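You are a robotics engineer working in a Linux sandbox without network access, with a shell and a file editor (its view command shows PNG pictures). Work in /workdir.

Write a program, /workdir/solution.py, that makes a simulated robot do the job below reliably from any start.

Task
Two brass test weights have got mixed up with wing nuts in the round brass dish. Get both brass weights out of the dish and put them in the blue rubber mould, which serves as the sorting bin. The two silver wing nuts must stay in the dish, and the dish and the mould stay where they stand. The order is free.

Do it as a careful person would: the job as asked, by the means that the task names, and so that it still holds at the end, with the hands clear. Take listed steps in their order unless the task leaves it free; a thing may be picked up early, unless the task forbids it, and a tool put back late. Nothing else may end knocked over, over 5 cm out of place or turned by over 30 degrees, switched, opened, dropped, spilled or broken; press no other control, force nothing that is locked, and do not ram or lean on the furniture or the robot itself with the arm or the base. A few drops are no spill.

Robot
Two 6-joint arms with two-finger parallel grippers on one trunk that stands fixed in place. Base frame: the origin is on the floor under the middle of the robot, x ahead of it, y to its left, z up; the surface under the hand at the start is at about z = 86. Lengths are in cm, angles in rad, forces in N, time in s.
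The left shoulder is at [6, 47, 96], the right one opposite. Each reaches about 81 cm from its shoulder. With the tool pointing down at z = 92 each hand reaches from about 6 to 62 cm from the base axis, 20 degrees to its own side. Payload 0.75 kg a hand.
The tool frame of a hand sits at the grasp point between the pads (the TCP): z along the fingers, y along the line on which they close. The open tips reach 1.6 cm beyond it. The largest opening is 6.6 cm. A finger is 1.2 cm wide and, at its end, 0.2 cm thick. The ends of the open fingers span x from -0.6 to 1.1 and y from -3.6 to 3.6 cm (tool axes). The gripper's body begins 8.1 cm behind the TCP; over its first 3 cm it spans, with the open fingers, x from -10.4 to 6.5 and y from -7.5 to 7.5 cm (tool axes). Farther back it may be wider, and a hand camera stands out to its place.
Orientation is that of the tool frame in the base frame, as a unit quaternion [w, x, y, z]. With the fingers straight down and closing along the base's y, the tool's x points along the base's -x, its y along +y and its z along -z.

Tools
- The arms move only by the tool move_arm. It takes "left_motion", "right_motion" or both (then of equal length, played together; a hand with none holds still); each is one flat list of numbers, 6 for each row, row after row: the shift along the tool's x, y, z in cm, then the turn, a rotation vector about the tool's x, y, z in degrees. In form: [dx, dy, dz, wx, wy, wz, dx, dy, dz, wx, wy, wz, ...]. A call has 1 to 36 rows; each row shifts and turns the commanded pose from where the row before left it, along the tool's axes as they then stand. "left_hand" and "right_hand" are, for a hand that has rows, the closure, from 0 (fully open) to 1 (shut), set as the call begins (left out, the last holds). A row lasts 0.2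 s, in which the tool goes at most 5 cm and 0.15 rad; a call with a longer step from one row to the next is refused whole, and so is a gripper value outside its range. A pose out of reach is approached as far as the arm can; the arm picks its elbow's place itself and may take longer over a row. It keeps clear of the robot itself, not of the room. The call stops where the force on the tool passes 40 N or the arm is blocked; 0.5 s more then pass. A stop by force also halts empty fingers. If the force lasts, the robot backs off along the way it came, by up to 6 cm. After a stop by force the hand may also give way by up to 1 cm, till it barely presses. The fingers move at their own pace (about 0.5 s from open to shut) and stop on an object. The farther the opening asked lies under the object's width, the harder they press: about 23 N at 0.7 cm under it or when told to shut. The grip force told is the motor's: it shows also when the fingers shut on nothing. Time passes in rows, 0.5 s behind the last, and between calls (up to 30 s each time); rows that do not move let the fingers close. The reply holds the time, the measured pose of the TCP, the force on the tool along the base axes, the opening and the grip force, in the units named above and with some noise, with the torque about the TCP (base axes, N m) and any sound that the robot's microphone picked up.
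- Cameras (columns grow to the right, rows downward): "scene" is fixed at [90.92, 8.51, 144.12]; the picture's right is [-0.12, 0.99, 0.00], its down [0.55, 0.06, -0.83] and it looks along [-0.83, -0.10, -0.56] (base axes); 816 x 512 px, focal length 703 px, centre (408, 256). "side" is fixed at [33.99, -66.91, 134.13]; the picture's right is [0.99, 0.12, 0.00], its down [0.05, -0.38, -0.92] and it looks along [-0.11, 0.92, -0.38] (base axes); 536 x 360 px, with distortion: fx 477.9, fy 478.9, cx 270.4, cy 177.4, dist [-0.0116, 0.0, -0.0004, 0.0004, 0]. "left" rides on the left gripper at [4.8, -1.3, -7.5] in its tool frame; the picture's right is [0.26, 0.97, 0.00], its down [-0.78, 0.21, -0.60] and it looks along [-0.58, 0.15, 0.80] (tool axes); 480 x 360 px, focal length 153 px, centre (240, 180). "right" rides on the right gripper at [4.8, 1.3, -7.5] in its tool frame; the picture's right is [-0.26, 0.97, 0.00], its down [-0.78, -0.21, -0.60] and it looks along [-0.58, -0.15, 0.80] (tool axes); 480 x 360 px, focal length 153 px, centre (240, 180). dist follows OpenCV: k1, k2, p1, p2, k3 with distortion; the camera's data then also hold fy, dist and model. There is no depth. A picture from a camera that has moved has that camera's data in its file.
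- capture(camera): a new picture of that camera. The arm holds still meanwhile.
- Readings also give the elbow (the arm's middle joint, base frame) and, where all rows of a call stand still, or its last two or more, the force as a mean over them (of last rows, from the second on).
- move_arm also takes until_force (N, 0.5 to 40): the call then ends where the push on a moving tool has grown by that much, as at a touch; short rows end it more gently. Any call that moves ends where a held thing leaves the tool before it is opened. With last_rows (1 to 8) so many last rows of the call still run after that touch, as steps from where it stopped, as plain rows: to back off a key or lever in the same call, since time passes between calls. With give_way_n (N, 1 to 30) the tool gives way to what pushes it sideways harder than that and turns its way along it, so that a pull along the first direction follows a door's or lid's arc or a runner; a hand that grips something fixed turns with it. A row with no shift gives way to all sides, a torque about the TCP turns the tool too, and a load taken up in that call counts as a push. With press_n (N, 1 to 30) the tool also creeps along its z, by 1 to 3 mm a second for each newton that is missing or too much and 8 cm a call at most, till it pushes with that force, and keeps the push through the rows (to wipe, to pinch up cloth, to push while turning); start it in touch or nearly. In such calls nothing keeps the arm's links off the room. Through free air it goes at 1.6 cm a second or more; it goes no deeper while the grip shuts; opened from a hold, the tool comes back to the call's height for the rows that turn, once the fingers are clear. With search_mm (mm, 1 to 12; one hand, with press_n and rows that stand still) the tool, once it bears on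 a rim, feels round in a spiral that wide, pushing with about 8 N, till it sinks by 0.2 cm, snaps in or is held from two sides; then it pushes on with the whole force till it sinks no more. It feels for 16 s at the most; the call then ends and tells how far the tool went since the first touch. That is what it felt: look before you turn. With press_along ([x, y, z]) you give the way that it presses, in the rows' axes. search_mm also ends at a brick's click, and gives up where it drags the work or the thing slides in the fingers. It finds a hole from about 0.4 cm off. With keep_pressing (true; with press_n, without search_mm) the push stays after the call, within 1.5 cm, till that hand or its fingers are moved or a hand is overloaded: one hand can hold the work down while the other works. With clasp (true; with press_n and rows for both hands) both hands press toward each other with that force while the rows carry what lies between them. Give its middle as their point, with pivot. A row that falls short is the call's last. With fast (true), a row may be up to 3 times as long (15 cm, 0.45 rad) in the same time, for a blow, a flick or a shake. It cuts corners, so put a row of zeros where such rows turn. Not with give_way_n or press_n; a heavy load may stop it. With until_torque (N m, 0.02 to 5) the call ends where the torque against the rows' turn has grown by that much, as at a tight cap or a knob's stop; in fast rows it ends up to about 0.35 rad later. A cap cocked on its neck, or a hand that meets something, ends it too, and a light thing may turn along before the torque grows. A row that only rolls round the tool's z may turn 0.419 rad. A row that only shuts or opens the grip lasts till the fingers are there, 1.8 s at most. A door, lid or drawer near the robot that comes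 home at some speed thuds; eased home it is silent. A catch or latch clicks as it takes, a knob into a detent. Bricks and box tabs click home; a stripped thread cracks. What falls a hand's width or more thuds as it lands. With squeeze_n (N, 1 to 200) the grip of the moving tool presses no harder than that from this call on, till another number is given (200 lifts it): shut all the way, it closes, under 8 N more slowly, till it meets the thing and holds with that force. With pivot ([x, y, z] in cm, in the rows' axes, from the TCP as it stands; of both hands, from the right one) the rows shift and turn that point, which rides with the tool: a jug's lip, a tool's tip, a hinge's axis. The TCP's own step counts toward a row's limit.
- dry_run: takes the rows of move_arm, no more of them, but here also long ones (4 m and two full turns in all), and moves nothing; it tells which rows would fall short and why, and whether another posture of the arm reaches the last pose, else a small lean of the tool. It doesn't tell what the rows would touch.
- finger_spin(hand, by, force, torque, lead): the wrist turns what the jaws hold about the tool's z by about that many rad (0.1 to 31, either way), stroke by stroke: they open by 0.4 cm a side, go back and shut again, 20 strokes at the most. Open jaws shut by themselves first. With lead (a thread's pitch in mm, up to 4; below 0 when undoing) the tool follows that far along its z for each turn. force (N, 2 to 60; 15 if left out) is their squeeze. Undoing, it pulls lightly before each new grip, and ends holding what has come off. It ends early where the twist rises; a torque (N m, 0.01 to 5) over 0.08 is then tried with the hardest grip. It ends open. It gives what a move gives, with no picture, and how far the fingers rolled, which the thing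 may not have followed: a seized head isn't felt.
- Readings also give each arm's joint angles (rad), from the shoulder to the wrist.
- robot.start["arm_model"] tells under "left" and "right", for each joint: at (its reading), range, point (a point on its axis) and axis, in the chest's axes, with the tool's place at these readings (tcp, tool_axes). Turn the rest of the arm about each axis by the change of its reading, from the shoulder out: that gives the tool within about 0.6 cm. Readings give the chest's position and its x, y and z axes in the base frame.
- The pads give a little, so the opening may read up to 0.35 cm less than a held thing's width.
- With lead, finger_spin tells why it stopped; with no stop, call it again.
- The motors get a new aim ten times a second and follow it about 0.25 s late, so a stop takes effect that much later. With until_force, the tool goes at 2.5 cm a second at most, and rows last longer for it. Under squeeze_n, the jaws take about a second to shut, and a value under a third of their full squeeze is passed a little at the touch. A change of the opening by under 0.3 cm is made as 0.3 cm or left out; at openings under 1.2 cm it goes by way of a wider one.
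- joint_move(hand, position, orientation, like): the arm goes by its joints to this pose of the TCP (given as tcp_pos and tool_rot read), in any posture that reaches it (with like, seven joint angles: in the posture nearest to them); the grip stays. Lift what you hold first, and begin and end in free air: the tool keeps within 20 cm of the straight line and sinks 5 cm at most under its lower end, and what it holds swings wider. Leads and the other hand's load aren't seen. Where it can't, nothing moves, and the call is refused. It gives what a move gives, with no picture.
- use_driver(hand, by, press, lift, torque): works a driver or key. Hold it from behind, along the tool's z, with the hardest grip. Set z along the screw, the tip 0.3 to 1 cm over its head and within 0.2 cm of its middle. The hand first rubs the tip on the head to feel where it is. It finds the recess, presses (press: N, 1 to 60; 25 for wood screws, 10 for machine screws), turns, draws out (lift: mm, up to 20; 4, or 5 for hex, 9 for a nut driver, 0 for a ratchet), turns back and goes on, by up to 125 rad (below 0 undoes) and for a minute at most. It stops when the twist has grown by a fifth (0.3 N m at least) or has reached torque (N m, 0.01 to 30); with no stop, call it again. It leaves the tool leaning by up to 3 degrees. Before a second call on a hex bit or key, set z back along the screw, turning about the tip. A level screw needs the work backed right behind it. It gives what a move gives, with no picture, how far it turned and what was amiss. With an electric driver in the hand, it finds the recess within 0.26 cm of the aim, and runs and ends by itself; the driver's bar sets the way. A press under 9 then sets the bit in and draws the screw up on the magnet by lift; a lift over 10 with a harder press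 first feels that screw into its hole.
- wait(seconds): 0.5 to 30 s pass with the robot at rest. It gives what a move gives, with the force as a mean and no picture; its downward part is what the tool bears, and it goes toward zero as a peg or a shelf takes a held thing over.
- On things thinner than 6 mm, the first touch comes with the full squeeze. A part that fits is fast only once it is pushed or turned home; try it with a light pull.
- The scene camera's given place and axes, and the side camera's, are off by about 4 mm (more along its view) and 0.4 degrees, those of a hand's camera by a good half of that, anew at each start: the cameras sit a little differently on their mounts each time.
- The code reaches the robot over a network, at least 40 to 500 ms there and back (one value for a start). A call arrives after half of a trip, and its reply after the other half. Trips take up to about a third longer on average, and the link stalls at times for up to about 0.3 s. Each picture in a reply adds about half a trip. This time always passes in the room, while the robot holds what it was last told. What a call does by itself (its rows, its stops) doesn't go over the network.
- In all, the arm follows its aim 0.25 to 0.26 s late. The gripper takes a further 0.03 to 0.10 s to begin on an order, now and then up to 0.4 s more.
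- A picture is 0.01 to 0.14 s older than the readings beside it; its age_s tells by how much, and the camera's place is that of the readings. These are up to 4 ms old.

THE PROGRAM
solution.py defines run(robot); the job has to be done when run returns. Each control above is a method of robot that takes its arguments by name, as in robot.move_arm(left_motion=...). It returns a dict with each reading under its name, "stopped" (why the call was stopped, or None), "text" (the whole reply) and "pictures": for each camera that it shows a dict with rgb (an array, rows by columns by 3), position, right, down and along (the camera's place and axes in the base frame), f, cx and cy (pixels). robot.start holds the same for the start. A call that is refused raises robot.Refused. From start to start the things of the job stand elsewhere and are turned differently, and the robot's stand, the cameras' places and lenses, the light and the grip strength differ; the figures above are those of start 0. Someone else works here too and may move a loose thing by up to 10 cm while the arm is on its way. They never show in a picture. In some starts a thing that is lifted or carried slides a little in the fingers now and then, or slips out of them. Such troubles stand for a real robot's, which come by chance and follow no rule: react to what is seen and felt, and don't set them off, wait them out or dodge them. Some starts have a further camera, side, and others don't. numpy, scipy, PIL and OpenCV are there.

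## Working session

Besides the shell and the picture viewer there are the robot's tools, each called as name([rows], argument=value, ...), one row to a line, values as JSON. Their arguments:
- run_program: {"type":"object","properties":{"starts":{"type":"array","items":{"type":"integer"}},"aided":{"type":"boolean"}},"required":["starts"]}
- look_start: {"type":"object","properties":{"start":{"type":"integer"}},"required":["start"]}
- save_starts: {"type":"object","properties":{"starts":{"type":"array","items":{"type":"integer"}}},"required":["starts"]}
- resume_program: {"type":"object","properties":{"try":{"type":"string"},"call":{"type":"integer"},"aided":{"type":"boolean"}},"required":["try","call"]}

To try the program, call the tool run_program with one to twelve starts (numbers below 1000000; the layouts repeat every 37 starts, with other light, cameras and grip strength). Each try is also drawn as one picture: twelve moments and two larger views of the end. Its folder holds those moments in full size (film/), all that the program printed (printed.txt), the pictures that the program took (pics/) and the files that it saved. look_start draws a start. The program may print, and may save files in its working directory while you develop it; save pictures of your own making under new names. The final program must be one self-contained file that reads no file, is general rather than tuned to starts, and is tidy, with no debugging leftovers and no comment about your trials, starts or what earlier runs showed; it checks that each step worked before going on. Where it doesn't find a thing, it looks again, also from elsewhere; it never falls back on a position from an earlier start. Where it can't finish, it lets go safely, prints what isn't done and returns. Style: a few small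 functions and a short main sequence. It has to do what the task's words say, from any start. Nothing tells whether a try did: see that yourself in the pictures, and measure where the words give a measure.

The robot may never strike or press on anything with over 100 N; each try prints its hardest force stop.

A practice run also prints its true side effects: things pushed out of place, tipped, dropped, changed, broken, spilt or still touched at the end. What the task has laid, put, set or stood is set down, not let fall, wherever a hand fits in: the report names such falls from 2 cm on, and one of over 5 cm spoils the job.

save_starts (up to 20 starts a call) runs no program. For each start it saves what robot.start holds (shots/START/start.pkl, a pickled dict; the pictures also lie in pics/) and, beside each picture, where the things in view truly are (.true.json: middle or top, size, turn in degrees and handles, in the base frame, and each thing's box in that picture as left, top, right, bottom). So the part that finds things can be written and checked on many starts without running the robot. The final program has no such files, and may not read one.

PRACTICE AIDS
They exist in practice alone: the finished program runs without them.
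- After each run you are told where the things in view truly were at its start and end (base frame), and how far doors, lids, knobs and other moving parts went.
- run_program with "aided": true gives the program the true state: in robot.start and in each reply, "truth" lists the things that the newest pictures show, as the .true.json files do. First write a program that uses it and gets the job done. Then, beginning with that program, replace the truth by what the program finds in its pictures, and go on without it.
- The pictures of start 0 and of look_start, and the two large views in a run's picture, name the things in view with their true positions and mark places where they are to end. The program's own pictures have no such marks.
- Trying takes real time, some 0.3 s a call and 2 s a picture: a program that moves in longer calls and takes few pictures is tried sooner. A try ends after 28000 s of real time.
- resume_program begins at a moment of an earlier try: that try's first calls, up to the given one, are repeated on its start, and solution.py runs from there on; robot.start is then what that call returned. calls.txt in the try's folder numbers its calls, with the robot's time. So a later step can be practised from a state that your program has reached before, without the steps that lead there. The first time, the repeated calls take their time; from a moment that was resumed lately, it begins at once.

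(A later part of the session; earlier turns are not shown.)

run_program(starts=[208,231,206,212], aided=true)

```text
start 208: the program ran to its end; ended at 234 s after 160 calls; force stops 0; side effects: none; picture: runs/034_start208/film.png
truly, at the start (base frame, cm): middle test weight middle [41.8, -14.1, 88.0], turned -7.0 degrees; soap mould middle [48.5, -0.4, 88.5], turned 107.0 degrees; large test weight middle [36.4, -17.5, 88.2], turned -7.0 degrees; workshop rag middle [38.7, -38.6, 86.1], its own corners [[30.4, -47.0, 86.1], [45.1, -48.2, 86.1], [46.7, -30.5, 86.1], [32.0, -29.4, 86.2]], 100% lying open; blow booth door middle [59.2, -43.6, 97.7], turned to 0.0 degrees (shut 0.0, open 105.0); wing nut middle [41.3, -18.6, 87.2], turned -7.0 degrees; brass dish middle [39.1, -15.8, 88.9], turned -7.0 degrees; wing nut middle [36.9, -13.0, 87.2], turned -7.0 degrees; diesel injector middle [47.6, 21.4, 92.5], turned -7.0 degrees; bench vice jaw middle [32.2, -61.3, 94.3], slid to 0.0 (shut 0.0, open 5.6); diesel injector middle [48.1, 25.4, 92.5], turned -7.0 degrees; vice crank middle [20.9, -60.0, 94.3], turned to 0.0 degrees (shut 0.0, open 360.0); battery charger switch middle [67.9, -19.2, 90.5], turned to -0.0 degrees (shut 0.0, open 70.0); blow booth air valve middle [70.8, -52.3, 115.4], turned to 0.0 degrees (shut 0.0, open 90.0); diesel injector middle [48.6, 29.4, 92.5], turned -7.0 degrees; injector rack middle [48.3, 27.4, 88.0], turned -7.0 degrees
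truly, at the end (base frame, cm): middle test weight middle [49.0, 2.7, 88.1], turned 11.0 degrees; soap mould middle [48.5, -0.4, 88.5], turned 107.0 degrees; large test weight middle [48.6, -1.8, 88.3], turned -22.0 degrees; workshop rag middle [38.7, -38.6, 86.1], its own corners [[30.4, -47.0, 86.1], [45.1, -48.2, 86.1], [46.7, -30.5, 86.1], [32.0, -29.4, 86.2]], 100% lying open; diesel injector middle [48.6, 29.4, 92.5], turned -7.0 degrees; diesel injector middle [49.0, 33.3, 92.5], turned -7.0 degrees; diesel injector middle [48.1, 25.4, 92.5], turned -7.0 degrees; vice crank middle [20.9, -60.0, 94.3], turned to 0.0 degrees (shut 0.0, open 360.0); diesel injector middle [47.6, 21.4, 92.5], turned -7.0 degrees; brass dish middle [39.1, -15.8, 88.9], turned -7.0 degrees; wing nut middle [37.3, -14.9, 87.2], turned -15.0 degrees; wing nut middle [41.9, -19.2, 87.2], turned -19.0 degrees; bench vice jaw middle [32.2, -61.3, 94.3], slid to 0.0 (shut 0.0, open 5.6); injector rack middle [48.3, 27.4, 88.0], turned -7.0 degrees; rusty pipe nipple middle [49.7, 47.2, 87.3], turned 83.0 degrees; blow booth door middle [59.2, -43.6, 97.7], turned to 0.0 degrees (shut 0.0, open 105.0)
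truly, parts that move: blow booth door turns from 0 (shut) to 105 (open) degrees: 0 at the start, 0 to 0 on the way, 0 at the end; bench vice jaw slides from 0 (shut) to 56 (open) mm: 0 at the start, 0 to 0 on the way, 0 at the end; vice crank turns from 0 (shut) to 360 (open) degrees: 0 at the start, 0 to 0 on the way, 0 at the end; battery charger switch turns from 0 (shut) to 70 (open) degrees: -0 at the start, -0 to -0 on the way, -0 at the end; blow booth air valve turns from 0 (shut) to 90 (open) degrees: 0 at the start, 0 to 0 on the way, 0 at the end; injector tester pump lever turns from 0 (shut) to 40 (open) degrees: -0 at the start, -0 to -0 on the way, -0 at the end; pressure pipe union turns from 0 (shut) to 85 (open) degrees: 85 at the start, 85 to 85 on the way, 85 at the end
asked [ 47. -51.] [([36.6, -13.9, 87.2], 17.0, 0), ([41.3, -19.7, 87.2], -51.0, 0)]
The large weight is in the mould.
The small weight is in the mould.

start 231: the program ran to its end; ended at 266 s after 188 calls; force stops 0; side effects: none; picture: runs/034_start231/film.png
truly, at the start (base frame, cm): middle test weight middle [43.4, -13.0, 88.0], turned -6.0 degrees; soap mould middle [54.1, -1.1, 88.5], turned -96.0 degrees; large test weight middle [38.0, -16.5, 88.2], turned -6.0 degrees; workshop rag middle [40.5, -37.5, 86.1], its own corners [[32.4, -46.0, 86.1], [47.1, -47.0, 86.1], [48.4, -29.3, 86.1], [33.7, -28.4, 86.2]], 100% lying open; wing nut middle [42.9, -17.5, 87.2], turned -6.0 degrees; brass dish middle [40.7, -14.7, 88.9], turned -6.0 degrees; wing nut middle [38.5, -12.0, 87.2], turned -6.0 degrees; diesel injector middle [48.6, 22.6, 92.5], turned -6.0 degrees; blow booth door middle [61.1, -42.2, 97.7], turned to 0.0 degrees (shut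 0.0, open 105.0); diesel injector middle [49.1, 26.6, 92.5], turned -6.0 degrees; bench vice jaw middle [34.4, -60.3, 94.3], slid to 0.0 (shut 0.0, open 5.6); diesel injector middle [49.5, 30.6, 92.5], turned -6.0 degrees; vice crank middle [23.1, -59.1, 94.3], turned to 0.0 degrees (shut 0.0, open 360.0); injector rack middle [49.3, 28.6, 88.0], turned -6.0 degrees; diesel injector middle [49.9, 34.6, 92.5], turned -6.0 degrees; battery charger switch middle [69.5, -17.7, 90.5], turned to -0.0 degrees (shut 0.0, open 70.0)
truly, at the end (base frame, cm): middle test weight middle [55.7, 0.1, 88.1], turned 3.0 degrees; soap mould middle [54.1, -1.1, 88.5], turned -96.0 degrees; large test weight middle [54.1, -3.6, 88.3], turned 3.0 degrees; workshop rag middle [40.5, -37.5, 86.1], its own corners [[32.4, -46.0, 86.1], [47.1, -47.0, 86.1], [48.4, -29.3, 86.1], [33.7, -28.4, 86.2]], 100% lying open; vice crank middle [23.1, -59.1, 94.3], turned to 0.0 degrees (shut 0.0, open 360.0); diesel injector middle [49.5, 30.6, 92.5], turned -6.0 degrees; diesel injector middle [49.1, 26.6, 92.5], turned -6.0 degrees; diesel injector middle [49.9, 34.6, 92.5], turned -6.0 degrees; diesel injector middle [48.6, 22.6, 92.5], turned -6.0 degrees; brass dish middle [40.6, -14.1, 88.9], turned -9.0 degrees; bench vice jaw middle [34.4, -60.3, 94.3], slid to 0.0 (shut 0.0, open 5.6); wing nut middle [42.2, -15.8, 87.2], turned -6.0 degrees; injector rack middle [49.3, 28.6, 88.0], turned -6.0 degrees; wing nut middle [38.0, -10.8, 87.2], turned -6.0 degrees; rusty pipe nipple middle [50.3, 48.4, 87.3], turned 84.0 degrees; blow booth door middle [61.1, -42.2, 97.7], turned to 0.0 degrees (shut 0.0, open 105.0)
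truly, parts that move: blow booth door turns from 0 (shut) to 105 (open) degrees: 0 at the start, 0 to 0 on the way, 0 at the end; bench vice jaw slides from 0 (shut) to 56 (open) mm: 0 at the start, 0 to 0 on the way, 0 at the end; vice crank turns from 0 (shut) to 360 (open) degrees: 0 at the start, 0 to 0 on the way, 0 at the end; battery charger switch turns from 0 (shut) to 70 (open) degrees: -0 at the start, -0 to -0 on the way, -0 at the end; injector tester pump lever turns from 0 (shut) to 40 (open) degrees: -0 at the start, -0 to -0 on the way, -0 at the end; pressure pipe union turns from 0 (shut) to 85 (open) degrees: 85 at the start, 85 to 85 on the way, 85 at the end; gauge valve turns from 0 (shut) to 90 (open) degrees: 0 at the start, 0 to 0 on the way, 0 at the end
asked [-76.  58.] [([42.8, -16.5, 87.2], 29.0, 0), ([39.1, -10.3, 87.2], -74.0, 0)]
The large weight is in the mould.
The small weight is in the mould.

start 206: the program ran to its end; ended at 257 s after 151 calls; force stops 0; side effects: none; picture: runs/034_start206/film.png
truly, at the start (base frame, cm): middle test weight middle [39.4, -8.3, 88.0], turned 1.0 degrees; soap mould middle [40.6, 3.0, 88.5], turned -180.0 degrees; large test weight middle [34.5, -12.4, 88.2], turned 1.0 degrees; brass dish middle [36.9, -10.4, 88.9], turned 1.0 degrees; wing nut middle [39.5, -12.8, 87.2], turned 1.0 degrees; wing nut middle [34.3, -7.9, 87.2], turned 1.0 degrees; workshop rag middle [43.3, -32.9, 86.1], its own corners [[36.3, -42.4, 86.1], [51.0, -41.4, 86.1], [50.1, -23.8, 86.1], [35.4, -24.8, 86.2]], 100% lying open; diesel injector middle [43.7, 27.8, 92.5], turned 1.0 degrees; diesel injector middle [43.6, 31.8, 92.5], turned 1.0 degrees; diesel injector middle [43.5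, 35.8, 92.5], turned 1.0 degrees; injector rack middle [43.6, 33.8, 88.0], turned 1.0 degrees; blow booth door middle [64.3, -34.9, 97.7], turned to 0.0 degrees (shut 0.0, open 105.0); diesel injector middle [43.5, 39.8, 92.5], turned 1.0 degrees; vice crank middle [28.7, -56.6, 94.3], turned to 0.0 degrees (shut 0.0, open 360.0); bench vice jaw middle [40.1, -56.3, 94.3], slid to 0.0 (shut 0.0, open 5.6); battery charger switch middle [69.5, -9.6, 90.5], turned to -0.0 degrees (shut 0.0, open 70.0)
truly, at the end (base frame, cm): middle test weight middle [38.9, 4.5, 88.1], turned 58.0 degrees; soap mould middle [40.6, 3.0, 88.5], turned -180.0 degrees; large test weight middle [42.0, 2.9, 88.3], turned 51.0 degrees; diesel injector middle [43.6, 31.8, 92.5], turned 1.0 degrees; diesel injector middle [43.5, 35.8, 92.5], turned 1.0 degrees; diesel injector middle [43.7, 27.8, 92.5], turned 1.0 degrees; diesel injector middle [43.5, 39.8, 92.5], turned 1.0 degrees; vice crank middle [28.7, -56.6, 94.3], turned to 0.0 degrees (shut 0.0, open 360.0); injector rack middle [43.6, 33.8, 88.0], turned 1.0 degrees; workshop rag middle [43.3, -32.9, 86.1], its own corners [[36.3, -42.4, 86.1], [51.0, -41.4, 86.1], [50.1, -23.8, 86.1], [35.4, -24.8, 86.2]], 100% lying open; bench vice jaw middle [40.1, -56.3, 94.3], slid to 0.0 (shut 0.0, open 5.6); brass dish middle [36.9, -10.4, 88.9], turned 1.0 degrees; wing nut middle [39.3, -11.7, 87.2], turned 7.0 degrees; wing nut middle [33.8, -8.4, 87.2], turned 1.0 degrees; rusty pipe nipple middle [42.1, 53.6, 87.3], turned 91.0 degrees; rusty coach bolt middle [41.4, 59.3, 86.9], turned 91.0 degrees
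truly, parts that move: blow booth door turns from 0 (shut) to 105 (open) degrees: 0 at the start, 0 to 0 on the way, 0 at the end; vice crank turns from 0 (shut) to 360 (open) degrees: 0 at the start, 0 to 0 on the way, 0 at the end; bench vice jaw slides from 0 (shut) to 56 (open) mm: 0 at the start, 0 to 0 on the way, 0 at the end; battery charger switch turns from 0 (shut) to 70 (open) degrees: -0 at the start, -0 to -0 on the way, -0 at the end; injector tester pump lever turns from 0 (shut) to 40 (open) degrees: -0 at the start, -0 to -0 on the way, -0 at the end
asked [37. 49.] [([34.1, -9.1, 87.2], 35.0, 0), ([39.5, -12.2, 87.2], 37.0, 0)]
The large weight is in the mould.
The small weight is in the mould.

start 212: the program ran to its end; ended at 276 s after 172 calls; force stops 0; side effects: none; picture: runs/034_start212/film.png
truly, at the start (base frame, cm): middle test weight middle [53.0, -14.3, 88.0], turned -3.0 degrees; soap mould middle [45.1, 4.0, 88.5], turned 108.0 degrees; large test weight middle [47.8, -18.1, 88.2], turned -3.0 degrees; wing nut middle [48.0, -13.6, 87.2], turned -3.0 degrees; brass dish middle [50.4, -16.2, 88.9], turned -3.0 degrees; wing nut middle [52.8, -18.8, 87.2], turned -3.0 degrees; diesel injector middle [53.3, 24.8, 92.5], turned -3.0 degrees; workshop rag middle [48.7, -35.7, 86.1], its own corners [[41.0, -44.7, 86.1], [55.8, -44.8, 86.1], [56.0, -27.1, 86.1], [41.3, -27.1, 86.2]], 100% lying open; diesel injector middle [53.5, 28.8, 92.5], turned -3.0 degrees; diesel injector middle [53.7, 32.8, 92.5], turned -3.0 degrees; vice crank middle [32.5, -58.3, 94.3], turned to 0.0 degrees (shut 0.0, open 360.0); injector rack middle [53.6, 30.8, 88.0], turned -3.0 degrees; diesel injector middle [53.9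, 36.8, 92.5], turned -3.0 degrees
truly, at the end (base frame, cm): middle test weight middle [47.1, 3.3, 88.1], turned -15.0 degrees; soap mould middle [45.1, 4.0, 88.5], turned 108.0 degrees; large test weight middle [45.2, 0.7, 88.3], turned -20.0 degrees; vice crank middle [32.5, -58.3, 94.3], turned to 0.0 degrees (shut 0.0, open 360.0); workshop rag middle [48.7, -35.7, 86.1], its own corners [[41.0, -44.7, 86.1], [55.8, -44.8, 86.1], [56.0, -27.1, 86.1], [41.3, -27.1, 86.2]], 100% lying open; diesel injector middle [53.7, 32.8, 92.5], turned -3.0 degrees; diesel injector middle [53.5, 28.8, 92.5], turned -3.0 degrees; diesel injector middle [53.9, 36.8, 92.5], turned -3.0 degrees; diesel injector middle [53.3, 24.8, 92.5], turned -3.0 degrees; bench vice jaw middle [43.8, -58.9, 94.3], slid to 0.0 (shut 0.0, open 5.6); wing nut middle [47.2, -13.3, 87.2], turned 0.0 degrees; injector rack middle [53.6, 30.8, 88.0], turned -3.0 degrees; brass dish middle [50.4, -16.4, 88.9], turned -3.0 degrees; wing nut middle [52.8, -20.0, 87.2], turned -24.0 degrees; rusty pipe nipple middle [53.6, 50.6, 87.3], turned 87.0 degrees; rusty coach bolt middle [53.3, 56.3, 86.9], turned 87.0 degrees
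truly, parts that move: vice crank turns from 0 (shut) to 360 (open) degrees: 0 at the start, 0 to 0 on the way, 0 at the end; bench vice jaw slides from 0 (shut) to 56 (open) mm: 0 at the start, 0 to 0 on the way, 0 at the end; blow booth door turns from 0 (shut) to 105 (open) degrees: 0 at the start, 0 to 0 on the way, 0 at the end; battery charger switch turns from 0 (shut) to 70 (open) degrees: -0 at the start, -0 to -0 on the way, -0 at the end; injector tester pump lever turns from 0 (shut) to 40 (open) degrees: -0 at the start, -0 to -0 on the way, -0 at the end
asked [-66. -48.] [([52.1, -20.3, 87.2], -71.0, 0), ([48.0, -12.6, 87.2], -36.0, 0)]
The large weight is in the mould.
The small weight is in the mould.
```

```bash
cd /workdir; python3 dev/build.py /workdir/solution.py; grep -c "pinched" runs/034_*/dbg.txt
```

```text
/workdir/solution.py 1370 lines
long fn outline 28
runs/034_start206/dbg.txt:4
runs/034_start208/dbg.txt:4
runs/034_start212/dbg.txt:5
runs/034_start231/dbg.txt:6
```

```bash
cd /workdir && wc -l solution.py && grep -c DBG solution.py; python3 -c "import ast;ast.parse(open('solution.py').read());print('ok')"; sed -n 1,80p solution.py
```

```text
1369 solution.py
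0
ok
"""Sort the two brass weights out of the dish into the blue mould.

Things are found by laying their outlines on the edges in the pictures. Each hand picture also
levels the arm's own pose against the dish or the mould. Lengths are in cm, angles in rad.
"""
import copy
from contextlib import suppress
from dataclasses import dataclass, replace

import cv2
import numpy as np
from scipy import ndimage
from scipy.spatial.transform import Rotation

UP = np.array([0.0, 0.0, 1.0])
BENCH, TALLEST = 86.0, 100.0
WORK_MIDDLE, WORK_RADIUS = np.array([48.0, 0.0, BENCH]), 45.0
SIZES = {"large": (1.28, 2.55, 3.65), "small": (1.1, 2.2, 3.2)}  # radius, height of the body, whole height
NECK, KNOB = 0.33, 0.46  # radii
NUTS = ("one nut", "other nut")
GOOD_MATCH = 0.55

HANDS = ("left", "right")
ARM_LENGTH, HAND_LENGTH, FINGERTIP, FULL_OPENING = 60.6, 20.0, 1.6, 6.6
EASY_STRETCH, FULL_STRETCH = 57.5, 59.5  # from the shoulder to the wrist
# How far each joint's command has to lead it against friction, turning down and up, and how far that may vary.
LEADS = np.array([(-3, -28, -10, -3, -6, -3), (3, 5, 10, 2, 6, 2)]) / 1000
LEAD_RANGE = np.array([12, 60, 30, 12, 16, 12]) / 1000
# Sections through a finger: tool z, least and greatest x, inner and outer face beyond the opening.
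FINGER = np.array([(FINGERTIP, -0.05, 0.85, 0.0, 0.2), (-3.4, -1.9, 1.95, 0.45, 2.3),
                   (-5.3, -2.7, 2.8, 0.65, 2.55), (-6.4, -2.5, 2.6, 0.7, 2.6)])
TIPS = np.array([0.4, 0.0, FINGERTIP])  # midway between the fingertips
HOVER, HIGH = 6.5, TALLEST + 2.5
DESCENT = (HOVER, 3.0, 1.0, 0.0)
SIDES = (0.0, 0.9, -0.9)  # from which a hand looks at a place
HOPELESS, ATTEMPTS = 90.0, 20


class Setback(Exception):
    """A step did not work out, so the robot has to look and plan again."""


# ---------------------------------------------------------------- geometry

def unit(v):
    return v / (np.linalg.norm(v, axis=-1, keepdims=True) + 1e-9)


def dot(a, b):
    return (a * b).sum(-1)


def vec(x, y, z):
    return np.stack(np.broadcast_arrays(x, y, z), -1).astype(float)


def turned(rot, points):
    return (rot @ points[..., None])[..., 0]


def apart(a, b):
    return np.linalg.norm(a[..., :2] - b[..., :2], axis=-1)


def excess(value, limit):
    """The square of how far a value lies above a limit."""
    return np.maximum(value - limit, 0) ** 2


def heading(angle):
    return vec(np.cos(angle), np.sin(angle), 0)


def ring(count):
    return np.linspace(0, 2 * np.pi, count, endpoint=False)


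def grid(*values):
    return np.stack(np.meshgrid(*values, indexing="ij"), -1).reshape(-1, len(values)).astype(float)
```

run_program(starts=[236,237,238,239,240,241,242,243,244,245,246,247])

```text
start 236: the program ran to its end; ended at 133 s after 77 calls; force stops 0; side effects: none; picture: runs/035_start236/film.png
truly, at the start (base frame, cm): middle test weight middle [41.4, -12.9, 88.0], turned -2.0 degrees; soap mould middle [36.7, 3.2, 88.5], turned -155.0 degrees; large test weight middle [36.2, -16.7, 88.2], turned -2.0 degrees; wing nut middle [36.4, -12.2, 87.2], turned -2.0 degrees; brass dish middle [38.8, -14.8, 88.9], turned -2.0 degrees; diesel injector middle [45.4, 23.0, 92.5], turned -2.0 degrees; wing nut middle [41.2, -17.4, 87.2], turned -2.0 degrees; workshop rag middle [41.4, -37.6, 86.1], its own corners [[33.8, -46.6, 86.1], [48.5, -46.6, 86.1], [48.6, -28.9, 86.1], [33.9, -29.0, 86.2]], 100% lying open; diesel injector middle [45.5, 27.0, 92.5], turned -2.0 degrees; diesel injector middle [45.7, 31.0, 92.5], turned -2.0 degrees; injector rack middle [45.6, 29.0, 88.0], turned -2.0 degrees; blow booth door middle [62.2, -40.8, 97.7], turned to 0.0 degrees (shut 0.0, open 105.0); vice crank middle [25.4, -60.3, 94.3], turned to 0.0 degrees (shut 0.0, open 360.0); bench vice jaw middle [36.7, -60.8, 94.3], slid to 0.0 (shut 0.0, open 5.6); diesel injector middle [45.8, 35.0, 92.5], turned -2.0 degrees
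truly, at the end (base frame, cm): middle test weight middle [38.4, 5.3, 88.1], turned 71.0 degrees; soap mould middle [36.7, 3.2, 88.5], turned -155.0 degrees; large test weight middle [35.3, 2.0, 88.3], turned 75.0 degrees; diesel injector middle [45.7, 31.0, 92.5], turned -2.0 degrees; diesel injector middle [45.8, 35.0, 92.5], turned -2.0 degrees; diesel injector middle [45.5, 27.0, 92.5], turned -2.0 degrees; diesel injector middle [45.4, 23.0, 92.5], turned -2.0 degrees; workshop rag middle [41.4, -37.6, 86.1], its own corners [[33.8, -46.6, 86.1], [48.5, -46.6, 86.1], [48.6, -28.9, 86.1], [33.9, -29.0, 86.2]], 100% lying open; injector rack middle [45.6, 29.0, 88.0], turned -2.0 degrees; brass dish middle [38.8, -14.8, 88.9], turned -2.0 degrees; vice crank middle [25.4, -60.3, 94.3], turned to 0.0 degrees (shut 0.0, open 360.0); wing nut middle [41.2, -17.4, 87.2], turned -2.0 degrees; wing nut middle [36.4, -12.2, 87.2], turned -2.0 degrees; rusty pipe nipple middle [45.3, 48.8, 87.3], turned 88.0 degrees; bench vice jaw middle [36.7, -60.8, 94.3], slid to 0.0 (shut 0.0, open 5.6); rusty coach bolt middle [45.0, 54.5, 86.9], turned 88.0 degrees
truly, parts that move: blow booth door turns from 0 (shut) to 105 (open) degrees: 0 at the start, 0 to 0 on the way, 0 at the end; vice crank turns from 0 (shut) to 360 (open) degrees: 0 at the start, 0 to 0 on the way, 0 at the end; bench vice jaw slides from 0 (shut) to 56 (open) mm: 0 at the start, 0 to 0 on the way, 0 at the end; battery charger switch turns from 0 (shut) to 70 (open) degrees: -0 at the start, -0 to -0 on the way, -0 at the end; injector tester pump lever turns from 0 (shut) to 40 (open) degrees: -0 at the start, -0 to -0 on the way, -0 at the end
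The large weight is in the mould.
The small weight is in the mould.

start 237: the program ran to its end; ended at 111 s after 78 calls; force stops 0; side effects: none; picture: runs/035_start237/film.png
truly, at the start (base frame, cm): middle test weight middle [57.7, -6.6, 88.0], turned 3.0 degrees; soap mould middle [49.1, 7.8, 88.5], turned 75.0 degrees; large test weight middle [52.9, -10.8, 88.2], turned 3.0 degrees; vice crank middle [35.4, -55.8, 94.3], turned to 0.0 degrees (shut 0.0, open 360.0); diesel generator fuel cock middle [28.9, -78.6, 82.0], turned to -0.0 degrees (shut 0.0, open 90.0); diesel generator tank lid middle [15.2, -90.5, 94.7], turned to -0.0 degrees (shut 0.0, open 100.0); bench vice jaw middle [46.8, -55.2, 94.3], slid to 0.0 (shut 0.0, open 5.6); mounting block middle [49.6, -79.1, 87.5], turned 17.0 degrees; diesel injector middle [47.8, 29.0, 92.5], turned 3.0 degrees; mounting block middle [57.6, -78.7, 87.5], turned 10.0 degrees; diesel injector middle [47.6, 33.0, 92.5], turned 3.0 degrees; wing nut middle [52.7, -6.3, 87.2], turned 3.0 degrees; diesel injector middle [47.4, 36.9, 92.5], turned 3.0 degrees; brass dish middle [55.3, -8.7, 88.9], turned 3.0 degrees; injector rack middle [47.5, 35.0, 88.0], turned 3.0 degrees; diesel generator ignition switch middle [19.8, -64.6, 69.5], turned to 0.0 degrees (shut 0.0, open 70.0)
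truly, at the end (base frame, cm): middle test weight middle [50.4, 8.8, 88.1], turned 29.0 degrees; soap mould middle [49.1, 7.8, 88.5], turned 75.0 degrees; large test weight middle [48.5, 5.1, 88.3], turned 22.0 degrees; diesel injector middle [47.6, 33.0, 92.5], turned 3.0 degrees; diesel injector middle [47.4, 36.9, 92.5], turned 3.0 degrees; diesel injector middle [47.8, 29.0, 92.5], turned 3.0 degrees; diesel injector middle [47.1, 40.9, 92.5], turned 3.0 degrees; vice crank middle [35.4, -55.8, 94.3], turned to 0.0 degrees (shut 0.0, open 360.0); injector rack middle [47.5, 35.0, 88.0], turned 3.0 degrees; workshop rag middle [49.3, -31.7, 86.1], its own corners [[42.6, -41.4, 86.1], [57.2, -40.0, 86.1], [55.7, -22.4, 86.1], [41.1, -23.8, 86.2]], 100% lying open; bench vice jaw middle [46.8, -55.2, 94.3], slid to 0.0 (shut 0.0, open 5.6); rusty pipe nipple middle [45.4, 54.7, 87.3], turned 93.0 degrees; rusty coach bolt middle [44.5, 60.3, 86.9], turned 93.0 degrees; wing nut middle [52.7, -6.3, 87.2], turned 3.0 degrees; brass dish middle [55.3, -8.7, 88.9], turned 3.0 degrees; rusty hinge strap middle [44.7, 66.9, 86.4], turned 93.0 degrees
truly, parts that move: vice crank turns from 0 (shut) to 360 (open) degrees: 0 at the start, 0 to 0 on the way, 0 at the end; diesel generator fuel cock turns from 0 (shut) to 90 (open) degrees: -0 at the start, -0 to -0 on the way, -0 at the end; diesel generator tank lid turns from 0 (shut) to 100 (open) degrees: -0 at the start, -0 to -0 on the way, -0 at the end; bench vice jaw slides from 0 (shut) to 56 (open) mm: 0 at the start, 0 to 0 on the way, 0 at the end; diesel generator ignition switch turns from 0 (shut) to 70 (open) degrees: 0 at the start, 0 to 0 on the way, 0 at the end; battery charger switch turns from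 0 (shut) to 70 (open) degrees: -0 at the start, -0 to -0 on the way, -0 at the end; blow booth door turns from 0 (shut) to 105 (open) degrees: 0 at the start, 0 to 0 on the way, 0 at the end; injector tester pump lever turns from 0 (shut) to 40 (open) degrees: -0 at the start, -0 to -0 on the way, -0 at the end
The large weight is in the mould.
The small weight is in the mould.

start 238: the program ran to its end; ended at 302 s after 170 calls; force stops 0; side effects: none; picture: runs/035_start238/film.png
truly, at the start (base frame, cm): middle test weight middle [58.7, -5.5, 88.0], turned 2.0 degrees; soap mould middle [47.3, 19.3, 88.5], turned 9.0 degrees; large test weight middle [53.9, -9.8, 88.2], turned 2.0 degrees; vice crank middle [35.4, -54.6, 94.3], turned to 0.0 degrees (shut 0.0, open 360.0); bench vice jaw middle [46.7, -54.1, 94.3], slid to 0.0 (shut 0.0, open 5.6); mounting block middle [49.3, -78.0, 87.5], turned 17.0 degrees; diesel generator fuel cock middle [28.7, -77.3, 82.0], turned to -0.0 degrees (shut 0.0, open 90.0); diesel generator tank lid middle [14.8, -89.0, 94.7], turned to -0.0 degrees (shut 0.0, open 100.0); mounting block middle [57.3, -77.7, 87.5], turned 9.0 degrees; diesel injector middle [48.7, 30.1, 92.5], turned 2.0 degrees; diesel injector middle [48.5, 34.1, 92.5], turned 2.0 degrees; diesel injector middle [48.3, 38.1, 92.5], turned 2.0 degrees; injector rack middle [48.4, 36.1, 88.0], turned 2.0 degrees; diesel injector middle [48.2, 42.0, 92.5], turned 2.0 degrees; wing nut middle [53.7, -5.3, 87.2], turned 2.0 degrees; diesel generator ignition switch middle [19.7, -63.2, 69.5], turned to 0.0 degrees (shut 0.0, open 70.0)
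truly, at the end (base frame, cm): middle test weight middle [49.5, 20.6, 88.1], turned 49.0 degrees; soap mould middle [47.3, 19.3, 88.5], turned 9.0 degrees; large test weight middle [46.0, 17.9, 88.3], turned -31.0 degrees; diesel injector middle [48.5, 34.1, 92.5], turned 2.0 degrees; diesel injector middle [48.3, 38.1, 92.5], turned 2.0 degrees; diesel injector middle [48.7, 30.1, 92.5], turned 2.0 degrees; vice crank middle [35.4, -54.6, 94.3], turned to 0.0 degrees (shut 0.0, open 360.0); diesel injector middle [48.2, 42.0, 92.5], turned 2.0 degrees; injector rack middle [48.4, 36.1, 88.0], turned 2.0 degrees; workshop rag middle [49.5, -30.6, 86.1], its own corners [[42.7, -40.3, 86.1], [57.4, -39.0, 86.1], [56.1, -21.4, 86.1], [41.4, -22.7, 86.2]], 100% lying open; bench vice jaw middle [46.7, -54.1, 94.3], slid to 0.0 (shut 0.0, open 5.6)
truly, parts that move: vice crank turns from 0 (shut) to 360 (open) degrees: 0 at the start, 0 to 0 on the way, 0 at the end; bench vice jaw slides from 0 (shut) to 56 (open) mm: 0 at the start, 0 to 0 on the way, 0 at the end; diesel generator fuel cock turns from 0 (shut) to 90 (open) degrees: -0 at the start, -0 to -0 on the way, -0 at the end; diesel generator tank lid turns from 0 (shut) to 100 (open) degrees: -0 at the start, -0 to -0 on the way, -0 at the end; diesel generator ignition switch turns from 0 (shut) to 70 (open) degrees: 0 at the start, 0 to 0 on the way, 0 at the end; battery charger switch turns from 0 (shut) to 70 (open) degrees: -0 at the start, -0 to -0 on the way, -0 at the end; blow booth door turns from 0 (shut) to 105 (open) degrees: 0 at the start, 0 to 0 on the way, 0 at the end; injector tester pump lever turns from 0 (shut) to 40 (open) degrees: -0 at the start, -0 to -0 on the way, -0 at the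 end
Looking again: the small weight is no longer where it was.
Looking again: the weight slipped out.
The large weight is in the mould.
The small weight is in the mould.

start 239: the program ran to its end; ended at 117 s after 68 calls; force stops 0; side effects: none; picture: runs/035_start239/film.png
truly, at the start (base frame, cm): middle test weight middle [58.8, -15.3, 88.0], turned -2.0 degrees; soap mould middle [49.5, 6.2, 88.5], turned -60.0 degrees; large test weight middle [53.7, -19.1, 88.2], turned -2.0 degrees; diesel injector middle [47.7, 21.2, 92.5], turned -2.0 degrees; diesel injector middle [47.8, 25.2, 92.5], turned -2.0 degrees; diesel injector middle [48.0, 29.2, 92.5], turned -2.0 degrees; workshop rag middle [43.5, -39.3, 86.1], its own corners [[35.9, -48.4, 86.1], [50.6, -48.3, 86.1], [50.8, -30.7, 86.1], [36.0, -30.7, 86.2]], 100% lying open; injector rack middle [47.9, 27.2, 88.0], turned -2.0 degrees; wing nut middle [53.9, -14.6, 87.2], turned -2.0 degrees; diesel injector middle [48.1, 33.2, 92.5], turned -2.0 degrees; brass dish middle [56.3, -17.2, 88.9], turned -2.0 degrees; wing nut middle [58.7, -19.7, 87.2], turned -2.0 degrees; blow booth door middle [64.3, -42.7, 97.7], turned to 0.0 degrees (shut 0.0, open 105.0)
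truly, at the end (base frame, cm): middle test weight middle [50.5, 8.8, 88.1], turned 22.0 degrees; soap mould middle [49.5, 6.3, 88.5], turned -60.0 degrees; large test weight middle [50.9, 3.6, 88.3], turned 2.0 degrees; diesel injector middle [48.1, 33.2, 92.5], turned -2.0 degrees; diesel injector middle [48.0, 29.2, 92.5], turned -2.0 degrees; diesel injector middle [47.8, 25.2, 92.5], turned -2.0 degrees; workshop rag middle [43.5, -39.3, 86.1], its own corners [[35.9, -48.4, 86.1], [50.6, -48.3, 86.1], [50.8, -30.7, 86.1], [36.0, -30.7, 86.2]], 100% lying open; diesel injector middle [47.7, 21.2, 92.5], turned -2.0 degrees; vice crank middle [27.5, -62.1, 94.3], turned to 0.0 degrees (shut 0.0, open 360.0); injector rack middle [47.9, 27.2, 88.0], turned -2.0 degrees; rusty pipe nipple middle [47.7, 47.0, 87.3], turned 88.0 degrees; bench vice jaw middle [38.8, -62.5, 94.3], slid to 0.0 (shut 0.0, open 5.6); rusty coach bolt middle [47.3, 52.8, 86.9], turned 88.0 degrees; wing nut middle [53.9, -14.6, 87.2], turned -2.0 degrees; brass dish middle [56.3, -17.2, 88.9], turned -2.0 degrees; rusty hinge strap middle [48.1, 59.2, 86.4], turned 88.0 degrees
truly, parts that move: blow booth door turns from 0 (shut) to 105 (open) degrees: 0 at the start, 0 to 0 on the way, 0 at the end; vice crank turns from 0 (shut) to 360 (open) degrees: 0 at the start, 0 to 0 on the way, 0 at the end; bench vice jaw slides from 0 (shut) to 56 (open) mm: 0 at the start, 0 to 0 on the way, 0 at the end; battery charger switch turns from 0 (shut) to 70 (open) degrees: -0 at the start, -0 to -0 on the way, -0 at the end; injector tester pump lever turns from 0 (shut) to 40 (open) degrees: -0 at the start, -0 to -0 on the way, -0 at the end; pressure pipe union turns from 0 (shut) to 85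 (open) degrees: 85 at the start, 85 to 85 on the way, 85 at the end
The large weight is in the mould.
The small weight is in the mould.

start 240: the program ran to its end; ended at 89 s after 68 calls; force stops 0; side effects: none; picture: runs/035_start240/film.png
truly, at the start (base frame, cm): middle test weight middle [40.3, -11.4, 88.0], turned -3.0 degrees; soap mould middle [38.3, 1.2, 88.5], turned -30.0 degrees; large test weight middle [35.1, -15.2, 88.2], turned -3.0 degrees; brass dish middle [37.7, -13.3, 88.9], turned -3.0 degrees; wing nut middle [35.3, -10.7, 87.2], turned -3.0 degrees; wing nut middle [40.1, -15.9, 87.2], turned -3.0 degrees; diesel injector middle [45.7, 24.4, 92.5], turned -3.0 degrees; workshop rag middle [41.1, -36.1, 86.1], its own corners [[33.4, -45.1, 86.1], [48.1, -45.2, 86.1], [48.4, -27.5, 86.1], [33.7, -27.5, 86.2]], 100% lying open; diesel injector middle [45.9, 28.4, 92.5], turned -3.0 degrees; diesel injector middle [46.1, 32.4, 92.5], turned -3.0 degrees; injector rack middle [46.0, 30.4, 88.0], turned -3.0 degrees; diesel injector middle [46.3, 36.4, 92.5], turned -3.0 degrees; blow booth door middle [61.8, -39.6, 97.7], turned to 0.0 degrees (shut 0.0, open 105.0); battery charger switch middle [68.8, -14.8, 90.5], turned to -0.0 degrees (shut 0.0, open 70.0); vice crank middle [24.8, -58.7, 94.3], turned to 0.0 degrees (shut 0.0, open 360.0); bench vice jaw middle [36.2, -59.3, 94.3], slid to 0.0 (shut 0.0, open 5.6)
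truly, at the end (base frame, cm): middle test weight middle [40.7, 1.3, 88.1], turned 14.0 degrees; soap mould middle [38.3, 1.2, 88.5], turned -30.0 degrees; large test weight middle [36.5, 1.1, 88.3], turned 21.0 degrees; diesel injector middle [46.1, 32.4, 92.5], turned -3.0 degrees; diesel injector middle [45.9, 28.4, 92.5], turned -3.0 degrees; diesel injector middle [46.3, 36.4, 92.5], turned -3.0 degrees; diesel injector middle [45.7, 24.4, 92.5], turned -3.0 degrees; workshop rag middle [41.1, -36.1, 86.1], its own corners [[33.4, -45.1, 86.1], [48.1, -45.2, 86.1], [48.4, -27.5, 86.1], [33.7, -27.5, 86.2]], 100% lying open; vice crank middle [24.8, -58.7, 94.3], turned to 0.0 degrees (shut 0.0, open 360.0); injector rack middle [46.0, 30.4, 88.0], turned -3.0 degrees; bench vice jaw middle [36.2, -59.3, 94.3], slid to 0.0 (shut 0.0, open 5.6); brass dish middle [37.7, -13.3, 88.9], turned -3.0 degrees; wing nut middle [40.1, -15.9, 87.2], turned -3.0 degrees; wing nut middle [35.3, -10.7, 87.2], turned -3.0 degrees; rusty pipe nipple middle [45.9, 50.2, 87.3], turned 87.0 degrees; rusty coach bolt middle [45.6, 55.9, 86.9], turned 87.0 degrees
truly, parts that move: blow booth door turns from 0 (shut) to 105 (open) degrees: 0 at the start, 0 to 0 on the way, 0 at the end; battery charger switch turns from 0 (shut) to 70 (open) degrees: -0 at the start, -0 to -0 on the way, -0 at the end; vice crank turns from 0 (shut) to 360 (open) degrees: 0 at the start, 0 to 0 on the way, 0 at the end; bench vice jaw slides from 0 (shut) to 56 (open) mm: 0 at the start, 0 to 0 on the way, 0 at the end; injector tester pump lever turns from 0 (shut) to 40 (open) degrees: -0 at the start, -0 to -0 on the way, -0 at the end
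The large weight is in the mould.
The small weight is in the mould.

start 241: the program ran to its end; ended at 210 s after 126 calls; force stops 0; side effects: none; picture: runs/035_start241/film.png
truly, at the start (base frame, cm): middle test weight middle [57.9, -5.4, 88.0], turned -1.0 degrees; soap mould middle [59.0, 6.5, 88.5], turned -164.0 degrees; large test weight middle [52.9, -9.3, 88.2], turned -1.0 degrees; diesel injector middle [51.6, 30.7, 92.5], turned -1.0 degrees; wing nut middle [52.9, -4.8, 87.2], turned -1.0 degrees; brass dish middle [55.4, -7.3, 88.9], turned -1.0 degrees; diesel injector middle [51.7, 34.7, 92.5], turned -1.0 degrees; wing nut middle [57.9, -9.9, 87.2], turned -1.0 degrees; workshop rag middle [49.2, -29.9, 86.1], its own corners [[41.8, -39.2, 86.1], [56.6, -38.7, 86.1], [56.2, -21.1, 86.1], [41.5, -21.5, 86.2]], 100% lying open; diesel injector middle [51.7, 38.7, 92.5], turned -1.0 degrees; injector rack middle [51.7, 36.7, 88.0], turned -1.0 degrees; diesel injector middle [51.7, 42.7, 92.5], turned -1.0 degrees
truly, at the end (base frame, cm): middle test weight middle [61.3, 5.6, 88.1], turned 29.0 degrees; soap mould middle [59.0, 6.5, 88.5], turned -164.0 degrees; large test weight middle [56.5, 5.4, 88.3], turned -9.0 degrees; vice crank middle [33.8, -53.1, 94.3], turned to 0.0 degrees (shut 0.0, open 360.0); diesel injector middle [51.7, 34.7, 92.5], turned -1.0 degrees; diesel injector middle [51.6, 30.7, 92.5], turned -1.0 degrees; diesel injector middle [51.7, 38.7, 92.5], turned -1.0 degrees; bench vice jaw middle [45.1, -53.2, 94.3], slid to 0.0 (shut 0.0, open 5.6); diesel injector middle [51.7, 42.7, 92.5], turned -1.0 degrees; workshop rag middle [49.2, -29.9, 86.1], its own corners [[41.8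, -39.2, 86.1], [56.6, -38.7, 86.1], [56.2, -21.1, 86.1], [41.5, -21.5, 86.2]], 100% lying open; injector rack middle [51.7, 36.7, 88.0], turned -1.0 degrees; rusty pipe nipple middle [50.9, 56.5, 87.3], turned 89.0 degrees; rusty coach bolt middle [50.4, 62.2, 86.9], turned 90.0 degrees
truly, parts that move: vice crank turns from 0 (shut) to 360 (open) degrees: 0 at the start, 0 to 0 on the way, 0 at the end; bench vice jaw slides from 0 (shut) to 56 (open) mm: 0 at the start, 0 to 0 on the way, 0 at the end; battery charger switch turns from 0 (shut) to 70 (open) degrees: -0 at the start, -0 to -0 on the way, -0 at the end; blow booth door turns from 0 (shut) to 105 (open) degrees: 0 at the start, 0 to 0 on the way, 0 at the end; injector tester pump lever turns from 0 (shut) to 40 (open) degrees: -0 at the start, -0 to -0 on the way, -0 at the end; pressure pipe union turns from 0 (shut) to 85 (open) degrees: 85 at the start, 85 to 85 on the way, 85 at the end
Looking again: the weight slipped out.
The large weight is in the mould.
The small weight is in the mould.

start 242: the program ran to its end; ended at 739 s after 468 calls; force stops 0; side effects: wing nuts tipped; wing nuts was pushed out of place; wing nuts was pushed out of place; picture: runs/035_start242/film.png
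truly, at the start (base frame, cm): middle test weight middle [47.8, -5.9, 88.0], turned -3.0 degrees; soap mould middle [47.5, 14.7, 88.5], turned -166.0 degrees; large test weight middle [42.6, -9.7, 88.2], turned -3.0 degrees; wing nut middle [42.8, -5.2, 87.2], turned -3.0 degrees; brass dish middle [45.2, -7.8, 88.9], turned -3.0 degrees; diesel injector middle [47.6, 24.3, 92.5], turned -3.0 degrees; wing nut middle [47.6, -10.4, 87.2], turned -3.0 degrees; diesel injector middle [47.8, 28.3, 92.5], turned -3.0 degrees; diesel injector middle [48.0, 32.3, 92.5], turned -3.0 degrees; injector rack middle [47.9, 30.3, 88.0], turned -3.0 degrees; diesel injector middle [48.2, 36.3, 92.5], turned -3.0 degrees; workshop rag middle [43.1, -36.2, 86.1], its own corners [[35.4, -45.2, 86.1], [50.2, -45.3, 86.1], [50.4, -27.6, 86.1], [35.7, -27.5, 86.2]], 100% lying open
truly, at the end (base frame, cm): middle test weight middle [49.0, 14.1, 87.6], turned 17.0 degrees; soap mould middle [47.5, 14.7, 88.5], turned -166.0 degrees; large test weight middle [45.6, 13.8, 87.8], turned 175.0 degrees; workshop rag middle [43.1, -36.2, 86.1], its own corners [[35.4, -45.2, 86.1], [50.2, -45.3, 86.1], [50.4, -27.6, 86.1], [35.7, -27.5, 86.2]], 100% lying open; diesel injector middle [48.0, 32.3, 92.5], turned -3.0 degrees; diesel injector middle [47.8, 28.3, 92.5], turned -3.0 degrees; diesel injector middle [48.2, 36.3, 92.5], turned -3.0 degrees; vice crank middle [26.9, -58.8, 94.3], turned to 0.0 degrees (shut 0.0, open 360.0); diesel injector middle [47.6, 24.3, 92.5], turned -3.0 degrees; injector rack middle [47.9, 30.3, 88.0], turned -3.0 degrees; bench vice jaw middle [38.3, -59.4, 94.3], slid to 0.0 (shut 0.0, open 5.6); rusty pipe nipple middle [47.8, 50.1, 87.3], turned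 87.0 degrees; wing nut middle [47.6, -8.8, 87.2], turned 89.0 degrees; rusty coach bolt middle [47.5, 55.9, 86.9], turned 88.0 degrees; wing nut middle [46.4, -7.5, 87.0], turned 64.0 degrees; brass dish middle [45.5, -4.8, 88.9], turned -9.0 degrees
truly, parts that move: vice crank turns from 0 (shut) to 360 (open) degrees: 0 at the start, 0 to 0 on the way, 0 at the end; bench vice jaw slides from 0 (shut) to 56 (open) mm: 0 at the start, 0 to 0 on the way, 0 at the end; battery charger switch turns from 0 (shut) to 70 (open) degrees: -0 at the start, -0 to -0 on the way, -0 at the end; blow booth door turns from 0 (shut) to 105 (open) degrees: 0 at the start, 0 to 0 on the way, 0 at the end; injector tester pump lever turns from 0 (shut) to 40 (open) degrees: -0 at the start, -0 to -0 on the way, -0 at the end; pressure pipe union turns from 0 (shut) to 85 (open) degrees: 85 at the start, 85 to 85 on the way, 85 at the end
Looking again: the weight slipped out.
Looking again: the weight slipped out.
Looking again: the weight slipped out.
Looking again: the right hand is blocked on its way down.
Looking again: the right hand is blocked on its way down.
Looking again: the weight slipped out.
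Looking again: the right hand is blocked on its way down.
Looking again: the right hand is blocked on its way down.
Looking again: the right hand is blocked on its way down.
Looking again: the right hand is blocked on its way down.
Looking again: the right hand is blocked on its way down.
Looking again: the right hand is blocked on its way down.
Looking again: the right hand is blocked on its way down.
Looking again: the right hand is blocked on its way down.
Looking again: the right hand is blocked on its way down.
Looking again: the right hand is blocked on its way down.
Looking again: the right hand is blocked on its way down.
Looking again: the right hand is blocked on its way down.
Looking again: the right hand is blocked on its way down.
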